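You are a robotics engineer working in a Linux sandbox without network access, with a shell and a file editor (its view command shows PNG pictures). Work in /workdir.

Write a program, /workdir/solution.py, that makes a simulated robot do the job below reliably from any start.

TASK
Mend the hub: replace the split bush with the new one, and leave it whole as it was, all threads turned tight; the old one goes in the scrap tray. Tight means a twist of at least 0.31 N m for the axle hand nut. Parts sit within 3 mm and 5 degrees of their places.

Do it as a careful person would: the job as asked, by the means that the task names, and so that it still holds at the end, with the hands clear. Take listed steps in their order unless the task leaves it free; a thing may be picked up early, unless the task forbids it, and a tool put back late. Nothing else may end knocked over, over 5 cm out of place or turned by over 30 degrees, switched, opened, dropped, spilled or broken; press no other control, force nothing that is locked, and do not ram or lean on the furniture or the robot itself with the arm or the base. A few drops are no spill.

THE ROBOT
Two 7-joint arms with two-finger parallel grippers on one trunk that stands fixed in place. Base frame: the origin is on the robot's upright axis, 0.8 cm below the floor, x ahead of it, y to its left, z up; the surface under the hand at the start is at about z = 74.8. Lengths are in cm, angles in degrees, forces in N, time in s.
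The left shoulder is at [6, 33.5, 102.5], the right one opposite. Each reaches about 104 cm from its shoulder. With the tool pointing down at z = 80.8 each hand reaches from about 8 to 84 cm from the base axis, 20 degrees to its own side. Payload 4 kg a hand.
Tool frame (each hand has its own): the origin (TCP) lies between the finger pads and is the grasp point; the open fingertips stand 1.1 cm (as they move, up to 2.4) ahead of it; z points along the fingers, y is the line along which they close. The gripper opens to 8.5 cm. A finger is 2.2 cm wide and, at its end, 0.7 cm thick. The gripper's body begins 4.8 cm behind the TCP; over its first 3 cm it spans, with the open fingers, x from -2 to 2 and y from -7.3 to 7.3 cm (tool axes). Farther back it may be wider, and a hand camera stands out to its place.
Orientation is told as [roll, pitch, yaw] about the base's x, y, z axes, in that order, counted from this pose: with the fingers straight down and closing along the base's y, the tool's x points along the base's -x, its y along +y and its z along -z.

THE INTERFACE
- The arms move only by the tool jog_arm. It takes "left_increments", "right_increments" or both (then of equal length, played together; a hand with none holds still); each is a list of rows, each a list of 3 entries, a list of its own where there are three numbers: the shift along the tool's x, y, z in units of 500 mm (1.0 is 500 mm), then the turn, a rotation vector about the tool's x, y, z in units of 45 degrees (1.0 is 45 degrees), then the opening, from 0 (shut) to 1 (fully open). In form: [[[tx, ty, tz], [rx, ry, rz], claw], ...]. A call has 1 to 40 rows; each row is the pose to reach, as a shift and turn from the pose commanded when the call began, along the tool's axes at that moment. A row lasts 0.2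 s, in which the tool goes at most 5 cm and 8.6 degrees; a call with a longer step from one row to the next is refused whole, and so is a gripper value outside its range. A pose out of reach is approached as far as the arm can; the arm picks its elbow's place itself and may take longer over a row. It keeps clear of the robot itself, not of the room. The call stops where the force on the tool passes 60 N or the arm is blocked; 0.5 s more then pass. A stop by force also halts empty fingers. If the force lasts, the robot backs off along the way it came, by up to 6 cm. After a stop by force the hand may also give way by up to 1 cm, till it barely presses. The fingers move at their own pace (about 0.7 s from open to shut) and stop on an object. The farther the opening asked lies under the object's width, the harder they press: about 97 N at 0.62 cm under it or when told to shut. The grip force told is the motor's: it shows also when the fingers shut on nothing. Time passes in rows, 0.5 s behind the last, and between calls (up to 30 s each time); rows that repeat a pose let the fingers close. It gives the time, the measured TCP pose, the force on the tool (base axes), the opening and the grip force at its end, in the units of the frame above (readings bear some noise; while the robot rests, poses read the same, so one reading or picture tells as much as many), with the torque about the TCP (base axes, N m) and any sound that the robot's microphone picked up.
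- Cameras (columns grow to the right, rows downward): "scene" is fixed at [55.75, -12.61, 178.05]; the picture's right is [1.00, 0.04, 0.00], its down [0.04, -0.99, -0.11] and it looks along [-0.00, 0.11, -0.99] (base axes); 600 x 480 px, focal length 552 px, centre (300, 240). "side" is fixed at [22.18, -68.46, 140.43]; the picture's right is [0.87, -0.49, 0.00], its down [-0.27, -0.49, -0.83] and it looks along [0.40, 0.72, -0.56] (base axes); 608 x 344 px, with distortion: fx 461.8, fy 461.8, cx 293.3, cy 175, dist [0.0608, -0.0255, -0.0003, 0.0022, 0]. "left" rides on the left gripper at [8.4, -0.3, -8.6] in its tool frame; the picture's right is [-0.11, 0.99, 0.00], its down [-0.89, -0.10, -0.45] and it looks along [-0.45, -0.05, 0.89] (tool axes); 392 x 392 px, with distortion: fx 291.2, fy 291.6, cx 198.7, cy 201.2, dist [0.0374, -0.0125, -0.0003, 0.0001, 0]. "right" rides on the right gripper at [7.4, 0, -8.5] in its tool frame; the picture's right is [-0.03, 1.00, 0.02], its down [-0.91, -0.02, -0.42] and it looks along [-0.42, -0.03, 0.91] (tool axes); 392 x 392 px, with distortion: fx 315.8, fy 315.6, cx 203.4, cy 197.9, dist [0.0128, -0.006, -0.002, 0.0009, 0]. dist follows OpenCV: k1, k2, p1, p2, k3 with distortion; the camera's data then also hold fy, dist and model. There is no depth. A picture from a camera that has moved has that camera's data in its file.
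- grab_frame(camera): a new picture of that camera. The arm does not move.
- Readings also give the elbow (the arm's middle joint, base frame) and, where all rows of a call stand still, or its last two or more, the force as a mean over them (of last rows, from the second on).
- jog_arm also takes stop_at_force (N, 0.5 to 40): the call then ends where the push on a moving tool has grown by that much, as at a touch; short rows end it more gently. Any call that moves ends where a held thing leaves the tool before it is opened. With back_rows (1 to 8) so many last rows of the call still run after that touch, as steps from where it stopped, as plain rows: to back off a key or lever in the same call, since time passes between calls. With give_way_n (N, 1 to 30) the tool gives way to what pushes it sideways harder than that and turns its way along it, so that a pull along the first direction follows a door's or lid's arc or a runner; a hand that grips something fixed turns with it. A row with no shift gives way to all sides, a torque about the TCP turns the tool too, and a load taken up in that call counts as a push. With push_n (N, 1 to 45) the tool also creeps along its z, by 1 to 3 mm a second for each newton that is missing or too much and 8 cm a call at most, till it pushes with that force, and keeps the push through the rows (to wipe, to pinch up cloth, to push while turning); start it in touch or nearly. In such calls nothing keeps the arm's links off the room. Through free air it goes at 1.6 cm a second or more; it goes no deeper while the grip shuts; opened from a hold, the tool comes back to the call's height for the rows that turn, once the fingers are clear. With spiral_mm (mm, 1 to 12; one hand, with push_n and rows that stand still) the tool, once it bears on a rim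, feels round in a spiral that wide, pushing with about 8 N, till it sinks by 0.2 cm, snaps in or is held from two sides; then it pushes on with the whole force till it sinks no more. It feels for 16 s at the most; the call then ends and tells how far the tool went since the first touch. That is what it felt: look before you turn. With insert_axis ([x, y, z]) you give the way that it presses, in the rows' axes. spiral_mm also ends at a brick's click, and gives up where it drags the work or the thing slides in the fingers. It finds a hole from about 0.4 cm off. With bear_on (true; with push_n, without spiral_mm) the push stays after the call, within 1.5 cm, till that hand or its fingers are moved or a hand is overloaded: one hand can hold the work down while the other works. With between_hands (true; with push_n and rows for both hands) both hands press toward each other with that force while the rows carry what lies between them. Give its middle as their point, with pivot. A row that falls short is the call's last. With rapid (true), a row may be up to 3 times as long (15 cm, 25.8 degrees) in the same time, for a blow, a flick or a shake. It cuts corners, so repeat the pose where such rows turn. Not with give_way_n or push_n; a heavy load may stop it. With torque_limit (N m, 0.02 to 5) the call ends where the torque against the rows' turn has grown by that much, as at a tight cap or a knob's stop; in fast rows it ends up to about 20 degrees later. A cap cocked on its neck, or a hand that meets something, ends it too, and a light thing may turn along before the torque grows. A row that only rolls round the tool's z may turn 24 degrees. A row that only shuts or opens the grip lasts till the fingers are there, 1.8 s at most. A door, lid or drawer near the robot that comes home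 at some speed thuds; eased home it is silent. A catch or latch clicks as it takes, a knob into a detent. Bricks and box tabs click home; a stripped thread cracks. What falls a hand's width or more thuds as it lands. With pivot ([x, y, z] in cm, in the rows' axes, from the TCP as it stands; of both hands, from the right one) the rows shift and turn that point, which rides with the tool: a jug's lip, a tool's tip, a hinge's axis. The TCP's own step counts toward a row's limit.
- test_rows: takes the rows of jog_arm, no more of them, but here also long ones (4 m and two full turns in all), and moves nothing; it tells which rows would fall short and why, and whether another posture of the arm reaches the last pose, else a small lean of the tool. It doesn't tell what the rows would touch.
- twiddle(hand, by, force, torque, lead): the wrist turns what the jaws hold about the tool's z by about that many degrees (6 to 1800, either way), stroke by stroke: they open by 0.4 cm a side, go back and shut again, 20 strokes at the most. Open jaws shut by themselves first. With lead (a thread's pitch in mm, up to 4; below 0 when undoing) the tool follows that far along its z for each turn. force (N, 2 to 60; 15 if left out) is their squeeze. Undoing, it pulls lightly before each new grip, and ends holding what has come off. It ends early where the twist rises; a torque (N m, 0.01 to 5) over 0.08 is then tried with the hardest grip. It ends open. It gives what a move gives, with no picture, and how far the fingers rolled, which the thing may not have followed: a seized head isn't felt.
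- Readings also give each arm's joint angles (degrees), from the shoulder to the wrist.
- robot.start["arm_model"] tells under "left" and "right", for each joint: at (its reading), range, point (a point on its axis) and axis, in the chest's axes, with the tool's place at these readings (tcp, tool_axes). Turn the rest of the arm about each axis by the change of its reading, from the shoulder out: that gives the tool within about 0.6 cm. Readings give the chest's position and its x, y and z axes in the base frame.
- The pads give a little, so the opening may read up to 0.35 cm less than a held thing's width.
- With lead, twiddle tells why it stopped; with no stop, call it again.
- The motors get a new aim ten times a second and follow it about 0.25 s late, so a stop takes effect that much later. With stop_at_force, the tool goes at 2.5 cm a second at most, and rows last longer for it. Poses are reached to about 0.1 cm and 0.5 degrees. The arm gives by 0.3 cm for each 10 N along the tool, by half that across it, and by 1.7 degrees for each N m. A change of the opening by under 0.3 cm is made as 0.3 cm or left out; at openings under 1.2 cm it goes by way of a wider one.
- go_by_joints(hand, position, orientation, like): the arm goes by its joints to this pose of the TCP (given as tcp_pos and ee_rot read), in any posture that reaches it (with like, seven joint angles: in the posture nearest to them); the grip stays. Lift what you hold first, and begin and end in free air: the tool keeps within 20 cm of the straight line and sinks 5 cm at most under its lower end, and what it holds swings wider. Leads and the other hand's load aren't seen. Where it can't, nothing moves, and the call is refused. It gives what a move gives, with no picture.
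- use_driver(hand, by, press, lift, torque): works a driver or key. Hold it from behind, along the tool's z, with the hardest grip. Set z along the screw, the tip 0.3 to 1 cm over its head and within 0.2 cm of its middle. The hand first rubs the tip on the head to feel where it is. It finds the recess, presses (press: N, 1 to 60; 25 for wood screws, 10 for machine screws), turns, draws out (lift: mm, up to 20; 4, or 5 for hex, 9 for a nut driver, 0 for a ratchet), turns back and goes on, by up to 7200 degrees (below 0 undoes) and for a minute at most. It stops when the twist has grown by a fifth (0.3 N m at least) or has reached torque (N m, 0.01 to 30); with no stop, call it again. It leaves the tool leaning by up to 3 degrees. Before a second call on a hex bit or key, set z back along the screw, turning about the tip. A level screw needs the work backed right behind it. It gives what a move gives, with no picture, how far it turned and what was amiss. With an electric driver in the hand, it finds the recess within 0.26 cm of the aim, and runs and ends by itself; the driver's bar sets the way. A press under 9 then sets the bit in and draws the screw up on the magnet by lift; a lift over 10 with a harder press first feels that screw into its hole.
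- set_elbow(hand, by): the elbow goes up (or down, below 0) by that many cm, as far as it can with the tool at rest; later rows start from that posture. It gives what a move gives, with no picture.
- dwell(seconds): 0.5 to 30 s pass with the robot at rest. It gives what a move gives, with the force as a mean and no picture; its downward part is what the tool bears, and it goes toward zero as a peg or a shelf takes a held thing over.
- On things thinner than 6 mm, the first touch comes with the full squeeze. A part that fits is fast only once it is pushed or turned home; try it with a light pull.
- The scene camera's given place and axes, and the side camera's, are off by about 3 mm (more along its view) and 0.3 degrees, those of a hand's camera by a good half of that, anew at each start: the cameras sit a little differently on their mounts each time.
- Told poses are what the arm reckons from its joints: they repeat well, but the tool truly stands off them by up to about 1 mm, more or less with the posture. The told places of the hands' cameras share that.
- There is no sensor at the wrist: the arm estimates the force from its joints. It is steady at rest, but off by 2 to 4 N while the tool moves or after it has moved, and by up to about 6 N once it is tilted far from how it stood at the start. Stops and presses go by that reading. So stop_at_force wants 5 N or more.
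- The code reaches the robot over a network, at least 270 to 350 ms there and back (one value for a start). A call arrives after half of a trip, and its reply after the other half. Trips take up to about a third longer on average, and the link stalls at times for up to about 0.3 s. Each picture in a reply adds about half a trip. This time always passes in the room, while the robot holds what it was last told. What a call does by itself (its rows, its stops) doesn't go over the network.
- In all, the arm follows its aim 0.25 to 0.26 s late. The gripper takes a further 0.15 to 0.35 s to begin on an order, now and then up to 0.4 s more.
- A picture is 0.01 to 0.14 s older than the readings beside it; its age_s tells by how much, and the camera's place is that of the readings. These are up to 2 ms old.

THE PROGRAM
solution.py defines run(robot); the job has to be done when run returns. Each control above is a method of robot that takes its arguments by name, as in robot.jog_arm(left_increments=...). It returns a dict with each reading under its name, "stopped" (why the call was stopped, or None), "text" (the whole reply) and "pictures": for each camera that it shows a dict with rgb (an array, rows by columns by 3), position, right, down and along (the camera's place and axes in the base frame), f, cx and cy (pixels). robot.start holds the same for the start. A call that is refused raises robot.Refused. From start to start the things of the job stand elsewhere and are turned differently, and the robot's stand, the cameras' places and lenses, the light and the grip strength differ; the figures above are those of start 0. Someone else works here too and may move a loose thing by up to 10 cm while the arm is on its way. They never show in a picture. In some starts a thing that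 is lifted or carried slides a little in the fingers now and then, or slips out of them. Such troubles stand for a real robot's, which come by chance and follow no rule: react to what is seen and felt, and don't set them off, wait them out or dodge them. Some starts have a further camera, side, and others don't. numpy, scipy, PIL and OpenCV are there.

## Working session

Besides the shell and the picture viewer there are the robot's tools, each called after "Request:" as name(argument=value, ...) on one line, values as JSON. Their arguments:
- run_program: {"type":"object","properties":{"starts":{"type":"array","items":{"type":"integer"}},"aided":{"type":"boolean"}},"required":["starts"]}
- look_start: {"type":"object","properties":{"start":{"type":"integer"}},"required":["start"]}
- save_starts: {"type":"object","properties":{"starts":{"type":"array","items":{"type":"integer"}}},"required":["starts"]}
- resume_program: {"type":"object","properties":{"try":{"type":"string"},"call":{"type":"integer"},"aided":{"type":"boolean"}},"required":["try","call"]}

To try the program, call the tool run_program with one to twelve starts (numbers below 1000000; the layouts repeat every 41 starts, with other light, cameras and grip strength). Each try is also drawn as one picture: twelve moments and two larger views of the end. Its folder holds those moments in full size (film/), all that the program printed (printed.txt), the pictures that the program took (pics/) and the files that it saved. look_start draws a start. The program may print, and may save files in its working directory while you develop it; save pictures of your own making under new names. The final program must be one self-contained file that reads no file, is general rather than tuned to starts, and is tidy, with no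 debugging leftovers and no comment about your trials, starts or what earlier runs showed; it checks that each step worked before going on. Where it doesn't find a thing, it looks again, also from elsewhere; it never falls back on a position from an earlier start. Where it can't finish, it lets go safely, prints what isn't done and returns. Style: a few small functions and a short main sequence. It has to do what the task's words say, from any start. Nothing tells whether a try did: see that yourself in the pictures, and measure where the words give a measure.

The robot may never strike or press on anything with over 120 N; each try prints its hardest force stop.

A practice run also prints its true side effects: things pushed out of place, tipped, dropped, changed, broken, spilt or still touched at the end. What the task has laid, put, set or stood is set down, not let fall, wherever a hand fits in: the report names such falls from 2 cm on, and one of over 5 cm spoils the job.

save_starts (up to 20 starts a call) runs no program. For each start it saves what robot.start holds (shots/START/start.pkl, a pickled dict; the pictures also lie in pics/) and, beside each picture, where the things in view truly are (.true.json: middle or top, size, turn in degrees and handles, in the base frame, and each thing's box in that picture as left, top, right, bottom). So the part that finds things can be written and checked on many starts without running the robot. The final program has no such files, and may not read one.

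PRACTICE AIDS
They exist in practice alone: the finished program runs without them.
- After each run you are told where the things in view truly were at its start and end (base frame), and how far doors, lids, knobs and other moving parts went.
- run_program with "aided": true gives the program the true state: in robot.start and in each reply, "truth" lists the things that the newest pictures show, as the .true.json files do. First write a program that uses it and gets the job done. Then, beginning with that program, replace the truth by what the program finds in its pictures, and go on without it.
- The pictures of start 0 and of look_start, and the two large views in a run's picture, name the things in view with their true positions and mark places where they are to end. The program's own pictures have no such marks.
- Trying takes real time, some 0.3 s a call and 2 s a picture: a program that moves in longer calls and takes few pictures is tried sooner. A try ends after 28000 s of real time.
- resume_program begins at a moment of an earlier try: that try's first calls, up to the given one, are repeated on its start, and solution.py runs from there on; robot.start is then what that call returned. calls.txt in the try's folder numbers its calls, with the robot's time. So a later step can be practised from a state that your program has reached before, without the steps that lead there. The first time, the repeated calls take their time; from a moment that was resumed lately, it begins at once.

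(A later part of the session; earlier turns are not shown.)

```bash
cd /workdir; cat > /tmp/a.py <<'E'
import pickle,json,glob,numpy as np,cv2
s=pickle.load(open('shots/0/start.pkl','rb'))
for k,v in s.items():
    if k=='pictures':
        for c,p in v.items(): print(c,{a:(b if a!='rgb' else b.shape) for a,b in p.items()})
    else: print(repr(k),repr(v))
ims=[]
for i in range(40):
    s=pickle.load(open(f'shots/{i}/start.pkl','rb'))
    t=json.load(open(f'shots/{i}/pics/000_scene.true.json'))
    print(i,list(s['pictures']),[p['rgb'].shape[:2] for p in s['pictures'].values()],s['left_tcp_pos'],s['right_tcp_pos'])
    for x in t['things']:
        if 'centre' in x: print('    ',x['name'],x['centre'],x['size'],x['yaw'],x['tilt'],x['foot_top_z'])
    ims.append(cv2.resize(s['pictures']['scene']['rgb'][...,::-1],(480,384)))
cv2.imwrite('pics/m0.png',np.vstack([np.hstack(ims[r*4:r*4+4]) for r in range(4)]))
cv2.imwrite('pics/m1.png',np.vstack([np.hstack(ims[16+r*4:16+r*4+4]) for r in range(4)]))
E
python3 /tmp/a.py
```

```text
'stopped' None
'text' 't: 0.0\nleft_tcp_pos: [50.87, 19.03, 105.27]\nleft_ee_rot: [-0.1, 0.0, 0.0]\nleft_contact_force: [0.0, 0.0, 0.0]\nleft_torque: [0.0, 0.0, 0.0]\nleft_gripper_width: 8.52\nleft_finger_force: 0.1\nleft_joint angles: [-2.1, 25.3, -30.7, 76.4, 12.7, 81.6, 151.9]\nleft_elbow: [23.69, 34.3, 140.62]\nright_tcp_pos: [49.98, -21.19, 105.87]\nright_ee_rot: [0.1, 0.1, 0.1]\nright_contact_force: [-0.4, -0.2, 0.1]\nright_torque: [0.02, -0.06, 0.0]\nright_gripper_width: 8.52\nright_finger_force: 0.0\nright_joint angles: [-16.2, 28.1, -51.2, 77.9, 21.5, 84.1, 146.3]\nright_elbow: [24.41, -39.17, 139.82]\nchest position: [-0.0, -0.01, 102.48]\nchest axes: [[1.0, -0.0002, 0.0], [0.0002, 1.0, 0.0], [0.0, 0.0, 1.0]]'
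't' 0.0
'left_tcp_pos' [50.87, 19.03, 105.27]
'left_ee_rot' [-0.1, 0.0, 0.0]
'left_contact_force' [0.0, 0.0, 0.0]
'left_torque' [0.0, 0.0, 0.0]
'left_gripper_width' 8.52
'left_finger_force' 0.1
'left_joint angles' [-2.1, 25.3, -30.7, 76.4, 12.7, 81.6, 151.9]
'left_elbow' [23.69, 34.3, 140.62]
'right_tcp_pos' [49.98, -21.19, 105.87]
'right_ee_rot' [0.1, 0.1, 0.1]
'right_contact_force' [-0.4, -0.2, 0.1]
'right_torque' [0.02, -0.06, 0.0]
'right_gripper_width' 8.52
'right_finger_force' 0.0
'right_joint angles' [-16.2, 28.1, -51.2, 77.9, 21.5, 84.1, 146.3]
'right_elbow' [24.41, -39.17, 139.82]
'chest position' [-0.0, -0.01, 102.48]
'chest axes' [[1.0, -0.0002, 0.0], [0.0002, 1.0, 0.0], [0.0, 0.0, 1.0]]
scene {'position': array([ 55.75, -12.61, 178.05]), 'right': array([0.9991, 0.0431, 0.    ]), 'down': array([ 0.0429, -0.9934, -0.1066]), 'along': array([-0.0046,  0.1065, -0.9943]), 'f': 552.0, 'cx': 300.0, 'cy': 240.0, 'age_s': 0.11, 'rgb': (480, 600, 3)}
right {'position': array([ 42.61, -21.26, 114.27]), 'right': array([ 0.0251,  0.9995, -0.0193]), 'down': array([ 0.9064, -0.0146,  0.4222]), 'along': array([ 0.4217, -0.0281, -0.9063]), 'f': 315.8, 'cx': 203.4, 'cy': 197.9, 'fy': 315.6, 'dist': array([ 0.0128, -0.006 , -0.002 ,  0.0009,  0.    ]), 'model': 'radial', 'age_s': 0.027, 'rgb': (392, 392, 3)}
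left {'position': array([ 42.59,  18.61, 113.85]), 'right': array([ 0.1134,  0.9935, -0.0019]), 'down': array([ 0.8857, -0.1003,  0.4533]), 'along': array([ 0.4501, -0.0531, -0.8914]), 'f': 291.2, 'cx': 198.7, 'cy': 201.2, 'fy': 291.6, 'dist': array([ 0.0374, -0.0125, -0.0003,  0.0001,  0.    ]), 'model': 'radial', 'age_s': 0.034, 'rgb': (392, 392, 3)}
side {'position': array([ 22.18, -68.46, 140.43]), 'right': array([ 0.8734, -0.4869,  0.    ]), 'down': array([-0.2726, -0.4891, -0.8285]), 'along': array([ 0.4034,  0.7237, -0.5599]), 'f': 461.8, 'cx': 293.3, 'cy': 175.0, 'fy': 461.8, 'dist': array([ 0.0608, -0.0255, -0.0003,  0.0022,  0.    ]), 'model': 'radial', 'age_s': 0.075, 'rgb': (344, 608, 3)}
'arm_model' {'left': {'at': [-2.05, 25.34, -30.66, 76.42, 12.7, 81.57, 151.93], 'range': [[-175.0, 175.0], [-126.0, 126.0], [-175.0, 175.0], [2.0, 145.0], [-175.0, 175.0], [-117.0, 117.0], [-175.0, 175.0]], 'point': [[6.0, 33.0, -12.84], [5.98, 33.54, 0.0], [14.96, 34.5, 19.01], [23.68, 34.26, 38.17], [41.61, 24.01, 35.27], [50.85, 19.08, 33.73], [50.85, 19.04, 16.99]], 'axis': [[0.0, 0.0, -1.0], [-0.0358, 0.9994, 0.0], [0.4277, 0.0153, 0.9038], [0.4299, 0.8761, -0.2182], [0.8734, -0.4648, -0.1456], [0.4697, 0.8828, -0.0007], [0.0007, -0.0012, -1.0]], 'slides': [False, False, False, False, False, False, False], 'tcp': [50.86, 19.02, 2.78], 'tool_axes': [[-1.0, -0.001, -0.0007], [-0.001, 1.0, -0.0012], [0.0007, -0.0012, -1.0]]}, 'right': {'at': [-16.23, 28.07, -51.21, 77.92, 21.52, 84.06, 146.28], 'range': [[-175.0, 175.0], [-126.0, 126.0], [-175.0, 175.0], [2.0, 145.0], [-175.0, 175.0], [-117.0, 117.0], [-175.0, 175.0]], 'point': [[6.0, -33.0, -12.84], [5.85, -33.52, 0.0], [15.18, -36.89, 18.56], [24.37, -39.16, 37.36], [41.29, -27.12, 35.44], [50.03, -21.24, 34.34], [50.01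, -21.2, 17.6]], 'axis': [[0.0, 0.0, 1.0], [0.2795, 0.9602, 0.0], [-0.4518, 0.1315, -0.8824], [-0.4853, 0.7937, 0.3668], [-0.8266, -0.5533, 0.1035], [-0.5561, 0.8311, 0.002], [0.0011, -0.0017, 1.0]], 'slides': [False, False, False, False, False, False, False], 'tcp': [49.99, -21.18, 3.39], 'tool_axes': [[-1.0, -0.0011, 0.0011], [-0.0011, 1.0, 0.0017], [-0.0011, 0.0017, -1.0]]}}
0 ['scene', 'right', 'left', 'side'] [(480, 600), (392, 392), (392, 392), (344, 608)] [50.87, 19.03, 105.27] [49.98, -21.19, 105.87]
     bush [48.7, 7.1, 76.1] [2.6, 2.5, 2.6] -82.0 0 [74.8, 77.4]
     pinned sprocket [55.4, -8.0, 80.9] [18.1, 18.2, 4.6] -93.0 0 [78.6, 83.2]
     axle spacer [55.5, -7.9, 83.9] [3.2, 3.0, 1.4] -93.0 0 [83.2, 84.6]
     axle hand nut [55.5, -7.9, 85.7] [4.2, 4.2, 1.7] -24.0 0 [84.8, 86.5]
     scrap tray [61.6, 7.8, 76.3] [9.4, 12.3, 2.9] 85.0 0 [74.8, 77.7]
     rear hub leaflet [84.4, -16.3, 88.5] [43.4, 19.9, 27.4] -95.0 0 [74.8, 102.2]
1 ['scene', 'right', 'left', 'side'] [(480, 600), (392, 392), (392, 392), (344, 608)] [40.25, 36.52, 115.44] [37.21, -5.48, 114.52]
     bush [73.8, 36.6, 76.2] [2.7, 2.5, 2.7] 135.0 0 [74.9, 77.6]
     pinned sprocket [68.5, 18.8, 81.1] [18.4, 18.6, 4.7] -77.0 0 [78.8, 83.5]
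     axle spacer [68.5, 18.9, 84.2] [3.3, 3.1, 1.4] -77.0 0 [83.5, 84.9]
     axle hand nut [68.5, 18.9, 85.8] [4.3, 4.3, 1.7] -77.0 0 [84.9, 86.6]
     scrap tray [50.9, 27.9, 76.4] [9.2, 12.4, 2.9] -50.0 0 [74.9, 77.8]
2 ['scene', 'right', 'left', 'side'] [(480, 600), (392, 392), (392, 392), (344, 608)] [43.72, 14.16, 110.09] [39.19, -23.97, 112.39]
     bush [56.0, -2.0, 75.8] [2.4, 2.3, 2.4] -102.0 0 [74.6, 77.0]
     pinned sprocket [70.3, -12.2, 80.3] [17.0, 17.1, 4.3] -102.0 0 [78.2, 82.5]
     axle spacer [70.3, -12.1, 83.2] [3.0, 2.9, 1.3] -102.0 0 [82.5, 83.8]
     axle hand nut [70.3, -12.1, 84.6] [4.0, 4.0, 1.6] -102.0 0 [83.8, 85.4]
3 ['scene', 'right', 'left', 'side'] [(480, 600), (392, 392), (392, 392), (344, 608)] [44.55, 11.62, 113.12] [48.47, -24.55, 103.86]
     bush [52.2, -18.4, 74.8] [2.5, 2.4, 2.5] 11.0 0 [73.6, 76.1]
     pinned sprocket [63.0, -11.5, 79.5] [17.6, 17.7, 4.5] -93.0 0 [77.3, 81.7]
     axle spacer [63.0, -11.4, 82.4] [3.1, 3.0, 1.4] -93.0 0 [81.7, 83.1]
     axle hand nut [63.0, -11.4, 83.9] [4.1, 4.1, 1.6] -93.0 0 [83.1, 84.7]
     scrap tray [58.4, 9.5, 75.0] [9.7, 12.4, 2.8] 31.0 0 [73.6, 76.4]
4 ['scene', 'right', 'left', 'side'] [(480, 600), (392, 392), (392, 392), (344, 608)] [47.93, 52.98, 103.09] [45.41, 7.27, 103.03]
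     bush [74.4, 31.5, 74.8] [2.4, 2.3, 2.4] -153.0 0 [73.6, 76.0]
     pinned sprocket [61.4, 28.1, 79.3] [17.0, 17.1, 4.3] -75.0 0 [77.1, 81.5]
     axle spacer [61.4, 28.2, 82.1] [3.0, 2.9, 1.3] -75.0 0 [81.5, 82.8]
     axle hand nut [61.4, 28.2, 83.7] [3.9, 3.9, 1.6] -162.0 0 [82.9, 84.5]
     scrap tray [52.7, 56.8, 75.0] [9.7, 12.5, 2.8] -71.0 0 [73.6, 76.4]
5 ['scene', 'right', 'left', 'side'] [(480, 600), (392, 392), (392, 392), (344, 608)] [42.59, 17.29, 111.65] [40.94, -20.96, 112.18]
     bush [70.3, -13.2, 74.6] [2.7, 2.5, 2.7] 132.0 0 [73.2, 75.9]
     pinned sprocket [67.9, -2.6, 79.5] [18.5, 18.6, 4.7] -76.0 0 [77.1, 81.8]
     axle spacer [67.9, -2.5, 82.5] [3.3, 3.1, 1.4] -76.0 0 [81.8, 83.3]
     axle hand nut [67.9, -2.5, 84.1] [4.3, 4.3, 1.7] -76.0 0 [83.3, 85.0]
6 ['scene', 'right', 'left', 'side'] [(480, 600), (392, 392), (392, 392), (344, 608)] [44.84, 10.2, 106.32] [46.52, -28.19, 110.18]
     bush [40.2, -5.9, 74.3] [2.6, 2.4, 2.6] -87.0 0 [73.0, 75.6]
     pinned sprocket [56.3, -16.8, 79.0] [17.9, 18.0, 4.5] -87.0 0 [76.8, 81.3]
     axle spacer [56.3, -16.7, 82.0] [3.2, 3.0, 1.4] -87.0 0 [81.3, 82.7]
     axle hand nut [56.3, -16.7, 83.6] [4.2, 4.2, 1.7] 141.0 0 [82.8, 84.5]
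     scrap tray [57.8, -0.5, 74.5] [9.6, 12.7, 2.9] 96.0 0 [73.0, 75.9]
7 ['scene', 'right', 'left', 'side'] [(480, 600), (392, 392), (392, 392), (344, 608)] [36.95, 7.09, 116.59] [41.79, -19.27, 115.18]
     bush [40.2, -10.9, 76.3] [2.8, 2.7, 2.8] -41.0 0 [74.9, 77.7]
     pinned sprocket [59.6, -11.6, 81.5] [19.5, 19.6, 5.0] -97.0 0 [79.0, 83.9]
     axle spacer [59.6, -11.5, 84.7] [3.5, 3.3, 1.5] -97.0 0 [83.9, 85.5]
     axle hand nut [59.6, -11.5, 86.5] [4.5, 4.5, 1.8] -125.0 0 [85.6, 87.5]
8 ['scene', 'right', 'left', 'side'] [(480, 600), (392, 392), (392, 392), (344, 608)] [44.88, 9.91, 109.7] [48.43, -40.79, 109.93]
     bush [62.2, -3.0, 75.0] [2.4, 2.3, 2.4] 6.0 0 [73.8, 76.2]
     pinned sprocket [63.4, -20.9, 79.5] [17.0, 17.1, 4.3] -92.0 0 [77.4, 81.7]
     axle spacer [63.4, -20.8, 82.3] [3.0, 2.9, 1.3] -92.0 0 [81.7, 83.0]
     axle hand nut [63.4, -20.8, 83.8] [3.9, 3.9, 1.6] 19.0 0 [83.0, 84.6]
     scrap tray [62.4, 10.5, 75.2] [9.8, 12.5, 2.8] -86.0 0 [73.8, 76.6]
9 ['scene', 'right', 'left', 'side'] [(480, 600), (392, 392), (392, 392), (344, 608)] [46.45, 28.32, 105.73] [43.82, -13.74, 107.58]
     bush [51.5, 4.2, 75.1] [2.7, 2.5, 2.7] -152.0 0 [73.8, 76.4]
     pinned sprocket [67.1, 1.8, 80.0] [18.5, 18.6, 4.7] -85.0 0 [77.7, 82.4]
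     axle spacer [67.1, 1.9, 83.1] [3.3, 3.1, 1.4] -85.0 0 [82.4, 83.8]
     axle hand nut [67.1, 1.9, 84.7] [4.3, 4.3, 1.7] -85.0 0 [83.8, 85.5]
     scrap tray [69.6, 19.3, 75.2] [9.6, 12.3, 2.9] -172.0 0 [73.8, 76.7]
10 ['scene', 'right', 'left', 'side'] [(480, 600), (392, 392), (392, 392), (344, 608)] [44.38, 44.27, 106.86] [45.55, -6.31, 111.04]
     bush [55.8, 22.6, 74.5] [2.8, 2.7, 2.8] 31.0 0 [73.1, 75.9]
     pinned sprocket [68.6, 21.5, 79.6] [19.6, 19.7, 5.0] -77.0 0 [77.2, 82.1]
     axle spacer [68.6, 21.6, 82.9] [3.5, 3.3, 1.5] -77.0 0 [82.1, 83.6]
     axle hand nut [68.6, 21.6, 84.6] [4.5, 4.5, 1.8] -77.0 0 [83.6, 85.5]
     scrap tray [57.5, 38.1, 74.4] [9.3, 12.0, 2.8] -71.0 0 [73.1, 75.8]
11 ['scene', 'right', 'left', 'side'] [(480, 600), (392, 392), (392, 392), (344, 608)] [45.99, -0.53, 116.11] [39.27, -48.79, 111.57]
     bush [51.3, -44.3, 76.0] [2.7, 2.6, 2.7] 92.0 0 [74.6, 77.3]
     pinned sprocket [60.3, -32.8, 81.0] [19.0, 19.1, 4.8] -103.0 0 [78.6, 83.4]
     axle spacer [60.3, -32.7, 84.1] [3.4, 3.2, 1.5] -103.0 0 [83.4, 84.9]
     axle hand nut [60.3, -32.7, 86.0] [4.4, 4.4, 1.8] 95.0 0 [85.1, 86.9]
12 ['scene', 'right', 'left', 'side'] [(480, 600), (392, 392), (392, 392), (344, 608)] [42.3, 34.16, 111.58] [44.09, -12.98, 109.69]
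     bush [66.9, -4.6, 75.1] [2.6, 2.5, 2.6] -167.0 0 [73.8, 76.5]
     pinned sprocket [68.5, 10.3, 80.0] [18.2, 18.3, 4.6] -78.0 0 [77.7, 82.3]
     axle spacer [68.5, 10.4, 83.0] [3.2, 3.1, 1.4] -78.0 0 [82.3, 83.7]
     axle hand nut [68.5, 10.4, 84.7] [4.2, 4.2, 1.7] 158.0 0 [83.8, 85.5]
     scrap tray [60.9, 40.1, 75.2] [9.4, 12.5, 2.8] -75.0 0 [73.8, 76.6]
13 ['scene', 'right', 'left', 'side'] [(480, 600), (392, 392), (392, 392), (344, 608)] [42.62, 17.53, 111.89] [36.12, -10.51, 115.02]
     bush [55.3, 10.4, 75.5] [2.6, 2.5, 2.6] 134.0 0 [74.2, 76.8]
     pinned sprocket [67.8, -5.5, 80.3] [18.0, 18.1, 4.6] -79.0 0 [78.0, 82.6]
     axle spacer [67.7, -5.5, 83.2] [3.2, 3.0, 1.4] -79.0 0 [82.5, 83.9]
     axle hand nut [67.7, -5.5, 84.9] [4.2, 4.2, 1.7] 159.0 0 [84.0, 85.7]
     scrap tray [62.8, 25.0, 75.7] [9.8, 12.7, 3.0] -72.0 0 [74.2, 77.2]
14 ['scene', 'right', 'left', 'side'] [(480, 600), (392, 392), (392, 392), (344, 608)] [42.19, 34.33, 111.57] [45.12, -8.89, 107.08]
     bush [48.1, 18.5, 75.4] [2.5, 2.4, 2.5] -131.0 0 [74.1, 76.6]
     pinned sprocket [63.4, 13.7, 80.0] [17.5, 17.6, 4.4] -78.0 0 [77.8, 82.2]
     axle spacer [63.4, 13.8, 82.9] [3.1, 2.9, 1.4] -78.0 0 [82.2, 83.6]
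     axle hand nut [63.4, 13.8, 84.4] [4.1, 4.1, 1.6] -78.0 0 [83.6, 85.2]
     scrap tray [65.5, 28.8, 75.5] [9.3, 12.3, 2.9] -55.0 0 [74.1, 77.0]
15 ['scene', 'right', 'left', 'side'] [(480, 600), (392, 392), (392, 392), (344, 608)] [44.41, 11.86, 104.49] [38.9, -24.62, 113.76]
     bush [52.8, -5.9, 75.5] [2.6, 2.5, 2.6] 146.0 0 [74.2, 76.8]
     pinned sprocket [65.6, -11.4, 80.3] [18.0, 18.1, 4.6] -87.0 0 [78.0, 82.6]
     axle spacer [65.6, -11.3, 83.3] [3.2, 3.0, 1.4] -87.0 0 [82.6, 84.0]
     axle hand nut [65.6, -11.3, 85.2] [4.2, 4.2, 1.7] -155.0 0 [84.3, 86.0]
     scrap tray [63.5, 2.8, 75.7] [9.5, 12.3, 2.9] -78.0 0 [74.2, 77.1]
16 ['scene', 'right', 'left', 'side'] [(480, 600), (392, 392), (392, 392), (344, 608)] [46.24, 28.65, 110.3] [44.84, -10.26, 103.24]
     bush [39.3, 20.7, 74.5] [2.8, 2.7, 2.8] -135.0 0 [73.1, 76.0]
     pinned sprocket [62.9, 6.5, 79.7] [19.6, 19.7, 5.0] -77.0 0 [77.3, 82.2]
     axle spacer [62.9, 6.6, 83.0] [3.5, 3.3, 1.5] -77.0 0 [82.2, 83.7]
     axle hand nut [62.9, 6.6, 84.8] [4.5, 4.5, 1.8] -140.0 0 [83.9, 85.7]
     scrap tray [55.6, 34.7, 74.5] [9.7, 12.3, 2.8] -78.0 0 [73.1, 75.9]
17 ['scene', 'right', 'left', 'side'] [(480, 600), (392, 392), (392, 392), (344, 608)] [44.97, 9.75, 109.37] [41.93, -18.9, 109.01]
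     bush [66.5, 0.8, 74.6] [2.8, 2.6, 2.8] 18.0 0 [73.2, 76.0]
     pinned sprocket [65.5, -11.9, 79.7] [19.4, 19.5, 4.9] -79.0 0 [77.3, 82.2]
     axle spacer [65.5, -11.8, 83.0] [3.4, 3.3, 1.5] -79.0 0 [82.2, 83.7]
     axle hand nut [65.5, -11.8, 84.6] [4.5, 4.5, 1.8] -79.0 0 [83.7, 85.5]
     scrap tray [49.7, 6.7, 74.6] [9.4, 12.3, 2.9] 76.0 0 [73.2, 76.1]
18 ['scene', 'right', 'left', 'side'] [(480, 600), (392, 392), (392, 392), (344, 608)] [37.21, 50.49, 115.22] [37.61, 0.21, 105.41]
     bush [77.1, 33.8, 75.3] [2.7, 2.5, 2.7] 127.0 0 [74.0, 76.7]
     pinned sprocket [64.2, 31.8, 80.3] [18.5, 18.6, 4.7] -77.0 0 [77.9, 82.6]
     axle spacer [64.2, 31.9, 83.3] [3.3, 3.1, 1.4] -77.0 0 [82.6, 84.0]
     axle hand nut [64.2, 31.9, 85.1] [4.3, 4.3, 1.7] -95.0 0 [84.2, 85.9]
19 ['scene', 'right', 'left', 'side'] [(480, 600), (392, 392), (392, 392), (344, 608)] [42.86, 16.51, 112.77] [40.53, -21.76, 109.13]
     bush [57.4, -13.4, 75.6] [2.7, 2.6, 2.7] -71.0 0 [74.2, 76.9]
     pinned sprocket [70.6, -9.6, 80.6] [19.0, 19.1, 4.8] -90.0 0 [78.2, 83.0]
     axle spacer [70.6, -9.5, 83.7] [3.4, 3.2, 1.5] -90.0 0 [83.0, 84.5]
     axle hand nut [70.6, -9.5, 85.4] [4.4, 4.4, 1.8] -90.0 0 [84.5, 86.3]
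     scrap tray [56.8, 5.2, 75.6] [9.6, 12.4, 2.9] 56.0 0 [74.2, 77.1]
20 ['scene', 'right', 'left', 'side'] [(480, 600), (392, 392), (392, 392), (344, 608)] [44.33, 11.97, 111.22] [42.9, -33.41, 112.89]
     bush [56.8, -26.4, 75.3] [2.4, 2.3, 2.4] -72.0 0 [74.1, 76.5]
     pinned sprocket [68.6, -20.7, 79.8] [16.8, 16.9, 4.3] -101.0 0 [77.6, 81.9]
     axle spacer [68.6, -20.6, 82.5] [3.0, 2.8, 1.3] -101.0 0 [81.9, 83.2]
     axle hand nut [68.6, -20.6, 84.0] [3.9, 3.9, 1.6] 52.0 0 [83.3, 84.8]
21 ['scene', 'right', 'left', 'side'] [(480, 600), (392, 392), (392, 392), (344, 608)] [45.17, 8.65, 102.74] [47.28, -41.11, 107.74]
     bush [47.9, -13.0, 76.2] [2.6, 2.4, 2.6] -39.0 0 [74.9, 77.5]
     pinned sprocket [64.4, -23.6, 80.9] [17.9, 18.0, 4.5] -101.0 0 [78.7, 83.2]
     axle spacer [64.4, -23.5, 83.9] [3.2, 3.0, 1.4] -101.0 0 [83.2, 84.6]
     axle hand nut [64.4, -23.5, 85.8] [4.2, 4.2, 1.7] -31.0 0 [85.0, 86.7]
     scrap tray [68.6, 5.9, 76.3] [9.9, 12.3, 2.8] -110.0 0 [74.9, 77.7]
22 ['scene', 'right', 'left', 'side'] [(480, 600), (392, 392), (392, 392), (344, 608)] [54.32, -1.53, 106.8] [44.73, -45.05, 109.68]
     bush [40.1, -10.3, 75.6] [2.4, 2.3, 2.4] 160.0 0 [74.4, 76.8]
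     pinned sprocket [56.6, -27.0, 80.0] [16.8, 16.9, 4.3] -97.0 0 [77.9, 82.2]
     axle spacer [56.6, -26.9, 82.8] [3.0, 2.8, 1.3] -97.0 0 [82.2, 83.5]
     axle hand nut [56.6, -26.9, 84.4] [3.9, 3.9, 1.6] -105.0 0 [83.6, 85.2]
     scrap tray [58.2, -9.7, 75.9] [9.9, 12.6, 2.9] -9.0 0 [74.4, 77.3]
     rear hub leaflet [78.3, -43.4, 87.9] [42.8, 19.6, 27.0] -102.0 0 [74.4, 101.4]
23 ['scene', 'right', 'left', 'side'] [(480, 600), (392, 392), (392, 392), (344, 608)] [45.16, 8.65, 108.88] [45.82, -29.31, 109.46]
     bush [74.1, -7.6, 74.4] [2.6, 2.4, 2.6] -37.0 0 [73.2, 75.7]
     pinned sprocket [64.3, -13.9, 79.2] [17.9, 18.0, 4.5] -94.0 0 [76.9, 81.5]
     axle spacer [64.3, -13.8, 82.1] [3.2, 3.0, 1.4] -94.0 0 [81.5, 82.8]
     axle hand nut [64.3, -13.8, 84.0] [4.1, 4.1, 1.7] -110.0 0 [83.2, 84.8]
     scrap tray [63.5, 8.4, 74.6] [9.3, 12.2, 2.8] 100.0 0 [73.2, 76.0]
24 ['scene', 'right', 'left', 'side'] [(480, 600), (392, 392), (392, 392), (344, 608)] [46.01, 0.23, 114.03] [41.96, -55.14, 108.57]
     bush [55.1, -24.8, 75.1] [2.6, 2.5, 2.6] 60.0 0 [73.8, 76.4]
     pinned sprocket [66.2, -34.4, 80.0] [18.4, 18.5, 4.7] -104.0 0 [77.6, 82.3]
     axle spacer [66.2, -34.3, 83.0] [3.3, 3.1, 1.4] -104.0 0 [82.3, 83.7]
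     axle hand nut [66.2, -34.3, 84.9] [4.3, 4.3, 1.7] 100.0 0 [84.0, 85.7]
25 ['scene', 'right', 'left', 'side'] [(480, 600), (392, 392), (392, 392), (344, 608)] [48.8, 23.98, 107.38] [35.43, -12.7, 114.96]
     bush [51.6, 0.0, 76.3] [2.7, 2.6, 2.7] 132.0 0 [75.0, 77.7]
     pinned sprocket [62.7, -6.2, 81.3] [18.9, 19.0, 4.8] -83.0 0 [78.9, 83.7]
     axle spacer [62.7, -6.1, 84.5] [3.3, 3.2, 1.5] -83.0 0 [83.7, 85.2]
     axle hand nut [62.7, -6.1, 86.1] [4.4, 4.4, 1.8] -83.0 0 [85.2, 87.0]
     scrap tray [55.3, 18.3, 76.4] [9.6, 12.8, 2.8] 52.0 0 [74.9, 77.8]
26 ['scene', 'right', 'left', 'side'] [(480, 600), (392, 392), (392, 392), (344, 608)] [44.73, 10.63, 104.47] [42.06, -18.63, 108.33]
     bush [55.8, -21.8, 76.1] [2.5, 2.4, 2.5] 141.0 0 [74.8, 77.3]
     pinned sprocket [65.1, -11.8, 80.7] [17.5, 17.6, 4.5] -102.0 0 [78.5, 83.0]
     axle spacer [65.1, -11.7, 83.6] [3.1, 2.9, 1.4] -102.0 0 [83.0, 84.3]
     axle hand nut [65.1, -11.7, 85.3] [4.1, 4.1, 1.6] 142.0 0 [84.4, 86.1]
     scrap tray [71.8, 18.9, 76.2] [9.3, 12.7, 2.8] -84.0 0 [74.8, 77.6]
27 ['scene', 'right', 'left', 'side'] [(480, 600), (392, 392), (392, 392), (344, 608)] [36.54, 9.01, 115.53] [38.34, -25.34, 112.61]
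     bush [52.5, -7.3, 75.8] [2.7, 2.6, 2.7] -156.0 0 [74.4, 77.2]
     pinned sprocket [59.5, -19.9, 80.9] [19.0, 19.1, 4.8] -94.0 0 [78.4, 83.3]
     axle spacer [59.5, -19.8, 84.0] [3.4, 3.2, 1.5] -94.0 0 [83.3, 84.8]
     axle hand nut [59.5, -19.8, 85.6] [4.4, 4.4, 1.8] -94.0 0 [84.7, 86.5]
28 ['scene', 'right', 'left', 'side'] [(480, 600), (392, 392), (392, 392), (344, 608)] [54.04, 5.86, 106.78] [43.72, -32.3, 108.18]
     bush [76.3, 2.2, 74.6] [2.7, 2.6, 2.7] 24.0 0 [73.3, 76.0]
     pinned sprocket [70.4, -19.2, 79.6] [18.7, 18.9, 4.8] -93.0 0 [77.2, 82.0]
     axle spacer [70.4, -19.1, 82.7] [3.3, 3.2, 1.5] -93.0 0 [82.0, 83.4]
     axle hand nut [70.4, -19.1, 84.5] [4.4, 4.4, 1.8] -146.0 0 [83.6, 85.3]
     scrap tray [55.2, -12.6, 74.7] [9.7, 12.0, 2.9] -13.0 0 [73.3, 76.2]
29 ['scene', 'right', 'left', 'side'] [(480, 600), (392, 392), (392, 392), (344, 608)] [42.06, 18.57, 108.69] [44.78, -10.42, 111.58]
     bush [64.8, 16.9, 75.4] [2.5, 2.4, 2.5] 175.0 0 [74.1, 76.6]
     pinned sprocket [69.4, 1.4, 80.0] [17.5, 17.6, 4.5] -79.0 0 [77.8, 82.3]
     axle spacer [69.4, 1.5, 82.9] [3.1, 3.0, 1.4] -79.0 0 [82.3, 83.6]
     axle hand nut [69.4, 1.5, 84.6] [4.1, 4.1, 1.6] 30.0 0 [83.8, 85.5]
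     scrap tray [54.9, 7.1, 75.6] [10.0, 12.1, 2.9] -13.0 0 [74.1, 77.0]
30 ['scene', 'right', 'left', 'side'] [(480, 600), (392, 392), (392, 392), (344, 608)] [42.74, 16.95, 112.07] [43.99, -13.39, 113.23]
     bush [60.5, 7.7, 75.7] [2.5, 2.4, 2.5] 150.0 0 [74.4, 76.9]
     pinned sprocket [60.6, -4.6, 80.3] [17.6, 17.7, 4.5] -91.0 0 [78.1, 82.5]
     axle spacer [60.6, -4.5, 83.2] [3.1, 3.0, 1.4] -91.0 0 [82.5, 83.9]
     axle hand nut [60.6, -4.5, 84.7] [4.1, 4.1, 1.6] -91.0 0 [83.9, 85.5]
     scrap tray [56.7, 19.1, 75.8] [9.3, 12.4, 2.8] 0.0 0 [74.4, 77.2]
31 ['scene', 'right', 'left', 'side'] [(480, 600), (392, 392), (392, 392), (344, 608)] [51.16, 18.3, 102.6] [42.65, -17.19, 111.04]
     bush [62.3, -12.3, 74.6] [2.4, 2.3, 2.4] -173.0 0 [73.4, 75.8]
     pinned sprocket [63.0, -2.0, 79.0] [16.7, 16.8, 4.2] -93.0 0 [76.9, 81.1]
     axle spacer [63.0, -1.9, 81.8] [3.0, 2.8, 1.3] -93.0 0 [81.1, 82.4]
     axle hand nut [63.0, -1.9, 83.2] [3.9, 3.9, 1.6] -93.0 0 [82.4, 84.0]
     scrap tray [63.6, 29.7, 74.8] [9.3, 12.3, 2.8] -83.0 0 [73.4, 76.2]
32 ['scene', 'right', 'left', 'side'] [(480, 600), (392, 392), (392, 392), (344, 608)] [49.16, 40.08, 103.48] [37.45, -3.58, 110.44]
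     bush [51.1, 28.1, 74.9] [2.5, 2.4, 2.5] -90.0 0 [73.6, 76.1]
     pinned sprocket [65.2, 14.9, 79.4] [17.3, 17.4, 4.4] -76.0 0 [77.2, 81.7]
     axle spacer [65.2, 15.0, 82.3] [3.1, 2.9, 1.3] -76.0 0 [81.7, 83.0]
     axle hand nut [65.2, 15.0, 84.1] [4.0, 4.0, 1.6] -61.0 0 [83.3, 85.0]
     scrap tray [56.1, 43.4, 75.1] [9.6, 12.2, 2.9] -79.0 0 [73.6, 76.5]
33 ['scene', 'right', 'left', 'side'] [(480, 600), (392, 392), (392, 392), (344, 608)] [45.04, 9.04, 112.74] [45.34, -29.97, 107.51]
     bush [77.9, -29.0, 74.5] [2.7, 2.5, 2.7] -124.0 0 [73.2, 75.8]
     pinned sprocket [69.2, -14.7, 79.4] [18.5, 18.6, 4.7] -95.0 0 [77.0, 81.7]
     axle spacer [69.2, -14.6, 82.4] [3.3, 3.1, 1.4] -95.0 0 [81.7, 83.2]
     axle hand nut [69.2, -14.6, 84.1] [4.3, 4.3, 1.7] 10.0 0 [83.2, 84.9]
34 ['scene', 'right', 'left', 'side'] [(480, 600), (392, 392), (392, 392), (344, 608)] [43.15, 15.98, 106.53] [41.6, -19.56, 107.42]
     bush [54.5, -14.1, 74.7] [2.5, 2.4, 2.5] 120.0 0 [73.5, 76.0]
     pinned sprocket [66.8, -5.7, 79.4] [17.5, 17.6, 4.4] -94.0 0 [77.1, 81.6]
     axle spacer [66.8, -5.6, 82.3] [3.1, 2.9, 1.4] -94.0 0 [81.6, 82.9]
     axle hand nut [66.8, -5.6, 83.8] [4.1, 4.1, 1.6] 52.0 0 [83.0, 84.7]
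     scrap tray [69.9, 23.3, 74.9] [9.3, 12.8, 2.8] -104.0 0 [73.5, 76.3]
35 ['scene', 'right', 'left', 'side'] [(480, 600), (392, 392), (392, 392), (344, 608)] [42.66, 17.12, 105.87] [47.04, -27.3, 108.97]
     bush [51.7, -3.9, 74.8] [2.7, 2.5, 2.7] 16.0 0 [73.5, 76.1]
     pinned sprocket [63.6, -8.7, 79.7] [18.6, 18.7, 4.7] -98.0 0 [77.4, 82.1]
     axle spacer [63.6, -8.6, 82.8] [3.3, 3.1, 1.4] -98.0 0 [82.1, 83.5]
     axle hand nut [63.6, -8.6, 84.4] [4.3, 4.3, 1.7] -98.0 0 [83.5, 85.3]
     scrap tray [68.1, 18.6, 74.9] [10.0, 12.9, 2.9] -113.0 0 [73.5, 76.3]
36 ['scene', 'right', 'left', 'side'] [(480, 600), (392, 392), (392, 392), (344, 608)] [44.15, 12.86, 109.5] [38.77, -24.8, 111.63]
     bush [68.5, -1.0, 76.1] [2.5, 2.4, 2.5] 114.0 0 [74.9, 77.3]
     pinned sprocket [66.9, -18.4, 80.7] [17.2, 17.3, 4.4] -102.0 0 [78.5, 82.9]
     axle spacer [66.9, -18.3, 83.5] [3.0, 2.9, 1.3] -102.0 0 [82.9, 84.2]
     axle hand nut [66.9, -18.3, 85.0] [4.0, 4.0, 1.6] -102.0 0 [84.2, 85.8]
     scrap tray [72.9, 9.9, 76.4] [9.6, 12.1, 3.0] -102.0 0 [74.9, 77.8]
37 ['scene', 'right', 'left', 'side'] [(480, 600), (392, 392), (392, 392), (344, 608)] [45.04, 9.49, 108.31] [44.76, -30.78, 112.0]
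     bush [52.4, -28.9, 75.1] [2.5, 2.4, 2.5] -38.0 0 [73.8, 76.4]
     pinned sprocket [57.1, -15.6, 79.8] [17.7, 17.8, 4.5] -89.0 0 [77.5, 82.0]
     axle spacer [57.1, -15.5, 82.7] [3.1, 3.0, 1.4] -89.0 0 [82.0, 83.4]
     axle hand nut [57.1, -15.5, 84.3] [4.1, 4.1, 1.7] 27.0 0 [83.4, 85.1]
     scrap tray [54.9, 14.7, 75.2] [9.3, 12.8, 2.9] -87.0 0 [73.8, 76.7]
38 ['scene', 'right', 'left', 'side'] [(480, 600), (392, 392), (392, 392), (344, 608)] [45.82, 3.71, 115.4] [41.25, -35.41, 114.87]
     bush [44.3, 4.6, 75.0] [2.8, 2.7, 2.8] 69.0 0 [73.6, 76.4]
     pinned sprocket [55.8, -18.4, 80.2] [19.5, 19.6, 4.9] -88.0 0 [77.7, 82.7]
     axle spacer [55.8, -18.3, 83.4] [3.4, 3.3, 1.5] -88.0 0 [82.7, 84.2]
     axle hand nut [55.8, -18.3, 85.1] [4.5, 4.5, 1.8] -88.0 0 [84.2, 86.0]
     scrap tray [56.3, 10.7, 75.0] [9.9, 12.4, 2.8] -79.0 0 [73.6, 76.4]
39 ['scene', 'right', 'left', 'side'] [(480, 600), (392, 392), (392, 392), (344, 608)] [44.66, 10.94, 108.42] [50.41, -37.33, 102.79]
     bush [65.3, -30.4, 74.3] [2.4, 2.3, 2.4] 170.0 0 [73.1, 75.6]
     pinned sprocket [61.0, -18.4, 78.9] [17.0, 17.1, 4.3] -95.0 0 [76.7, 81.0]
     axle spacer [61.0, -18.3, 81.7] [3.0, 2.9, 1.3] -95.0 0 [81.0, 82.3]
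     axle hand nut [61.0, -18.3, 83.4] [3.9, 3.9, 1.6] 111.0 0 [82.6, 84.2]
     scrap tray [62.5, 13.6, 74.5] [9.4, 12.6, 2.8] -104.0 0 [73.1, 75.9]
     rear hub leaflet [86.5, -25.9, 86.2] [41.3, 18.9, 26.1] -91.0 0 [73.1, 99.2]
```

View /workdir/pics/m0.png

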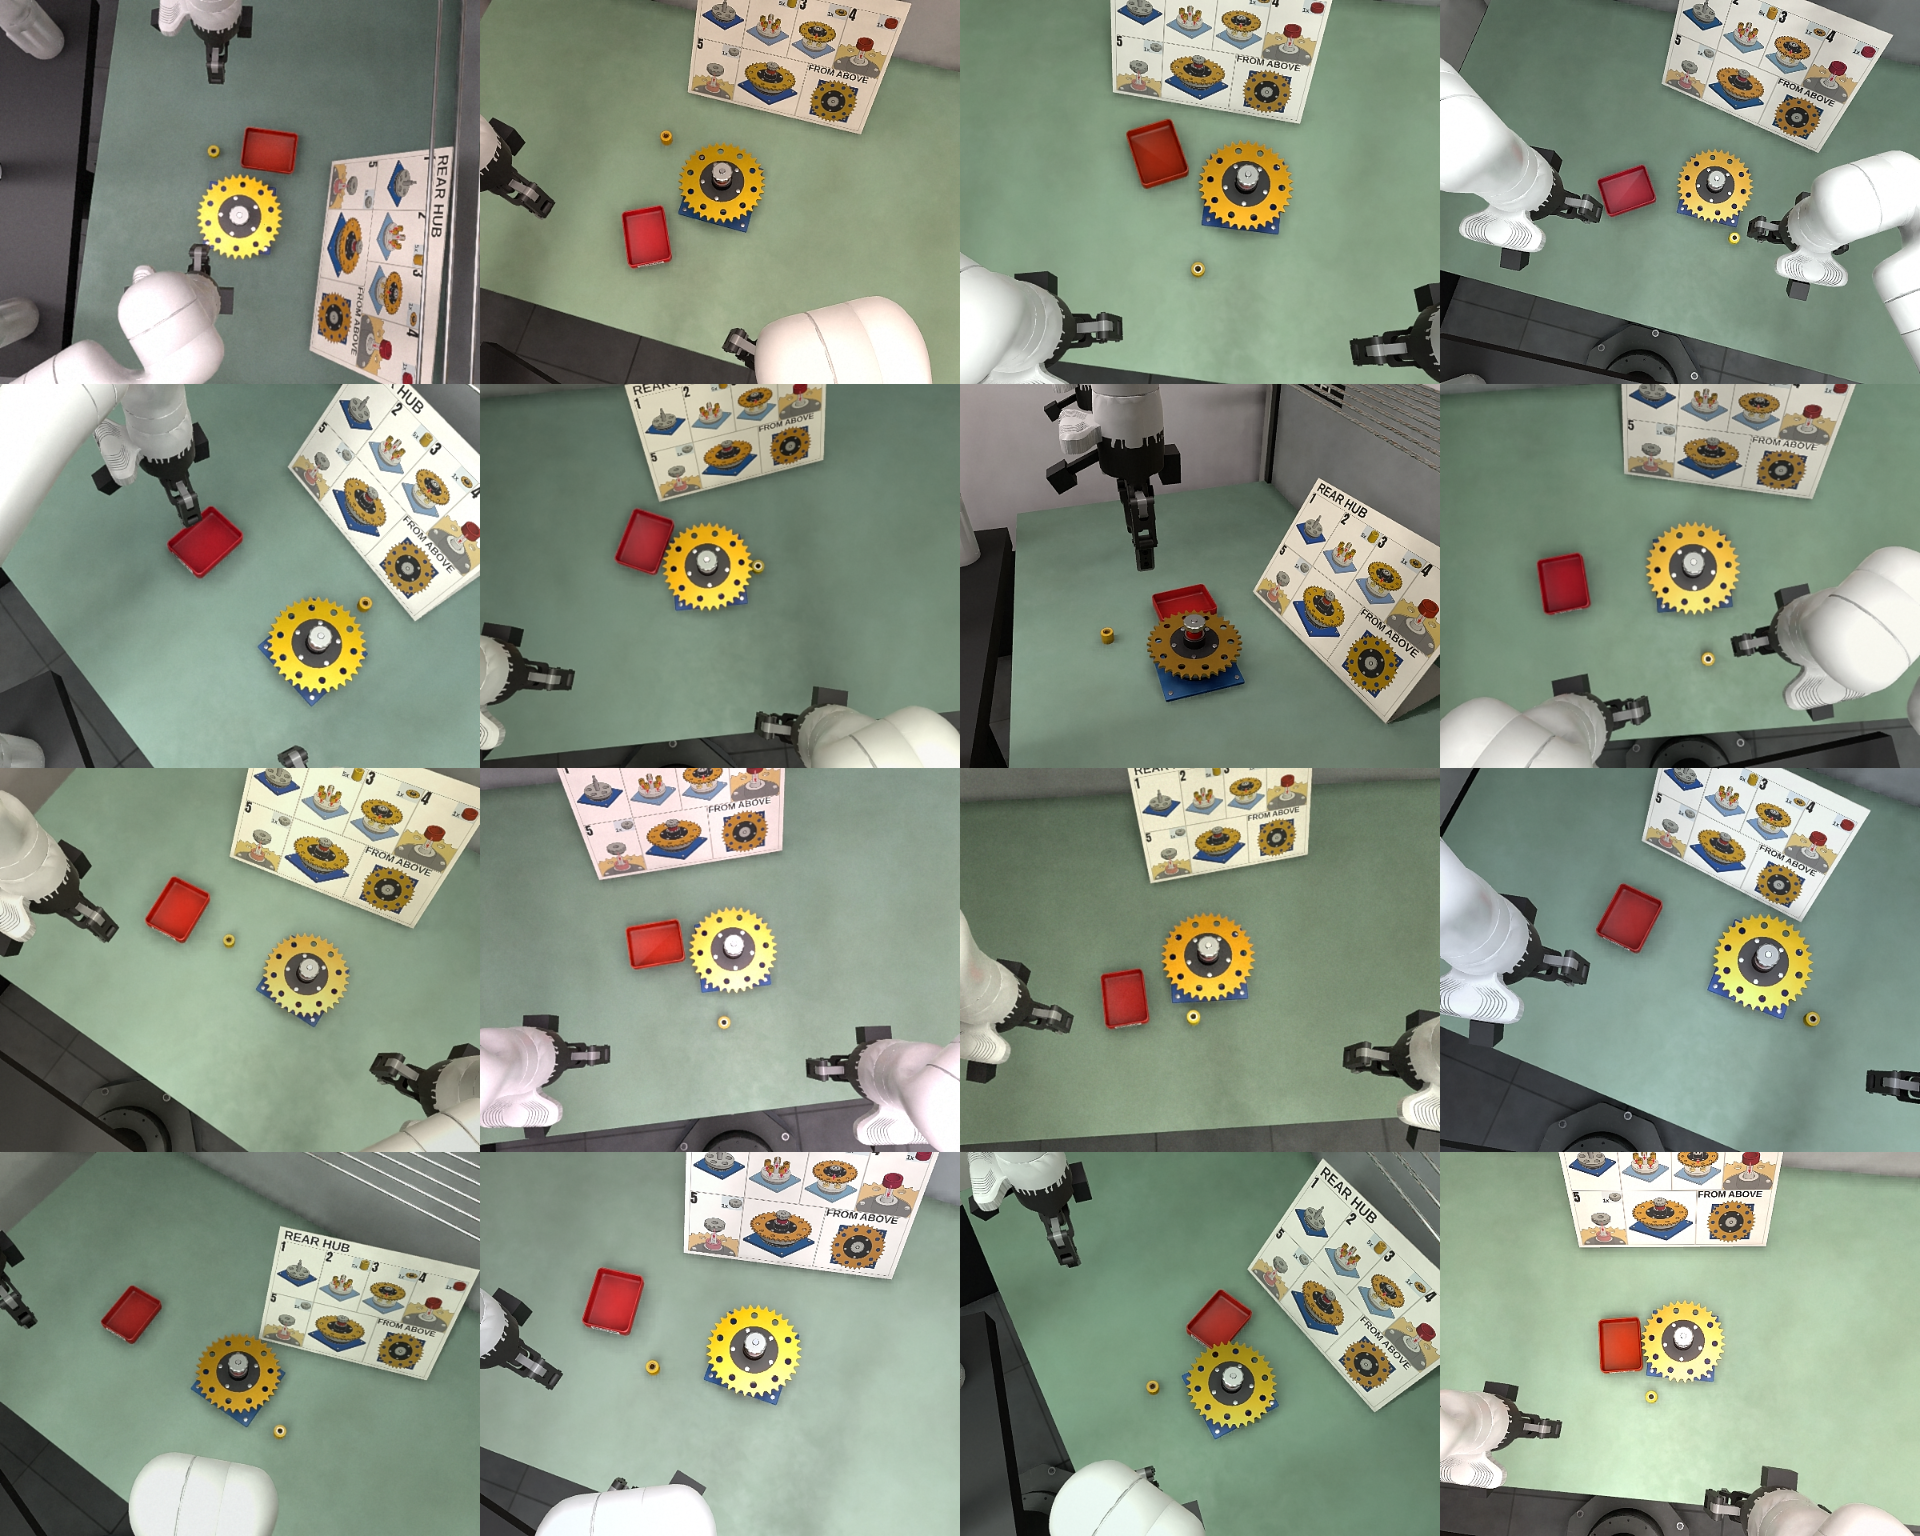

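```bash
cd /workdir; mkdir -p dev; cat > dev/base.py <<'E'
import numpy as np, cv2, pickle, json
from scipy.spatial.transform import Rotation as Rot
R0 = np.diag([-1.0, 1.0, -1.0])
def down(yaw, pitch=0.0, roll=0.0):
    return Rot.from_euler('xyz', [roll, pitch, yaw], degrees=True).as_matrix() @ R0
class Arm:
    def __init__(s, robot, name):
        s.robot, s.name = robot, name
        s.take(robot.start); s.sync(); s.claw = min(1.0, s.width/8.5)
    def take(s, r):
        s.last = r
        s.pos = np.array(r[s.name+'_tcp_pos'], float)
        s.R = Rot.from_euler('xyz', r[s.name+'_ee_rot'], degrees=True).as_matrix() @ R0
        s.width = r[s.name+'_gripper_width']; s.force = np.array(r[s.name+'_contact_force'])
        s.torque = np.array(r[s.name+'_torque'])
        return r
    def sync(s):
        s.cp, s.cR = s.pos.copy(), s.R.copy()
    def rows(s, poses):
        out = []
        for p, R, c in poses:
            out.append([(s.cR.T @ (p-s.cp)/50).tolist(), (Rot.from_matrix(s.cR.T @ R).as_rotvec(degrees=True)/45).tolist(), float(c)])
        return out
    def play(s, poses, **kw):
        r = s.take(s.robot.jog_arm(**{s.name+'_increments': s.rows(poses)}, **kw))
        s.claw = poses[-1][2]
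        if r['stopped'] or kw.get('push_n') or kw.get('give_way_n'): s.sync()
        else: s.cp, s.cR = np.array(poses[-1][0], float), poses[-1][1]
        return r
    def move(s, p=None, R=None, opening=None, step=3.0, turn=7.0, hold=0, **kw):
        p = s.cp if p is None else np.array(p, float); R = s.cR if R is None else R
        c = s.claw if opening is None else min(1, opening/8.5)
        rv = Rot.from_matrix(s.cR.T @ R).as_rotvec(degrees=True)
        n = int(max(1, np.ceil(np.linalg.norm(p-s.cp)/step), np.ceil(np.linalg.norm(rv)/turn)))
        poses = [(s.cp+(p-s.cp)*k/n, s.cR @ Rot.from_rotvec(rv*k/n, degrees=True).as_matrix(), c) for k in range(1, n+1)]
        poses += [poses[-1]]*hold
        for i in range(0, len(poses), 40):
            r = s.play(poses[i:i+40], **kw)
            if r['stopped']: break
        return r
    def say(s, tag):
        r = s.last
        extra = [l for l in r['text'].split('\n') if not l.startswith(('left_', 'right_', 'chest', 't:'))]
        print(f"[{tag}] t={r['t']} pos={s.pos} cmd={s.cp.round(2)} rot={r[s.name+'_ee_rot']} F={s.force} T={s.torque} w={s.width} gf={r[s.name+'_finger_force']} stop={r['stopped']} {extra}")
    def look_from(s, target, dist, yaw, pitch):
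        pic = s.robot.start['pictures'][s.name] if not hasattr(s,'camp') else None
        if pic is not None:
            st = s.robot.start
            R = Rot.from_euler('xyz', st[s.name+'_ee_rot'], degrees=True).as_matrix() @ R0
            s.camp = R.T @ (pic['position']-np.array(st[s.name+'_tcp_pos'])); s.cama = R.T @ pic['along']
        R = down(yaw, pitch)
        s.move(np.array(target) - R @ (s.camp + s.cama*dist), R)
        return s.robot.grab_frame(camera=s.name)
def thing(r, name):
    for t in r['truth'] if isinstance(r['truth'], list) else r['truth']['things']:
        if t['name'] == name: return t
E
cat > dev/e1.py <<'E'
def run(robot):
    print(robot.start['truth'])
    a = Arm(robot, 'right')
    nut = np.array(thing(robot.start, 'axle hand nut')['centre'])
    r = a.look_from([84, -24, 90], 27, -5, -28); print(r.keys(), r['text']); a.say('a'); print(a.last.keys(), list(a.last['pictures']))
    a.look_from([84, -8, 90], 27, -5, -28); a.say('b')
    a.look_from(nut, 22, 0, 0); a.say('c')
    a.look_from(nut+[0,0,-2], 19, 0, 0); a.say('d')
    a.look_from(nut+[0,0,-2], 25, 0, -20); a.say('e')
    r = a.look_from(nut+[0,0,-3], 24, 20, -45); a.say('f')
    print(r['truth'])
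E
cat dev/base.py dev/e1.py > solution.py
```

```text
(no output)
```

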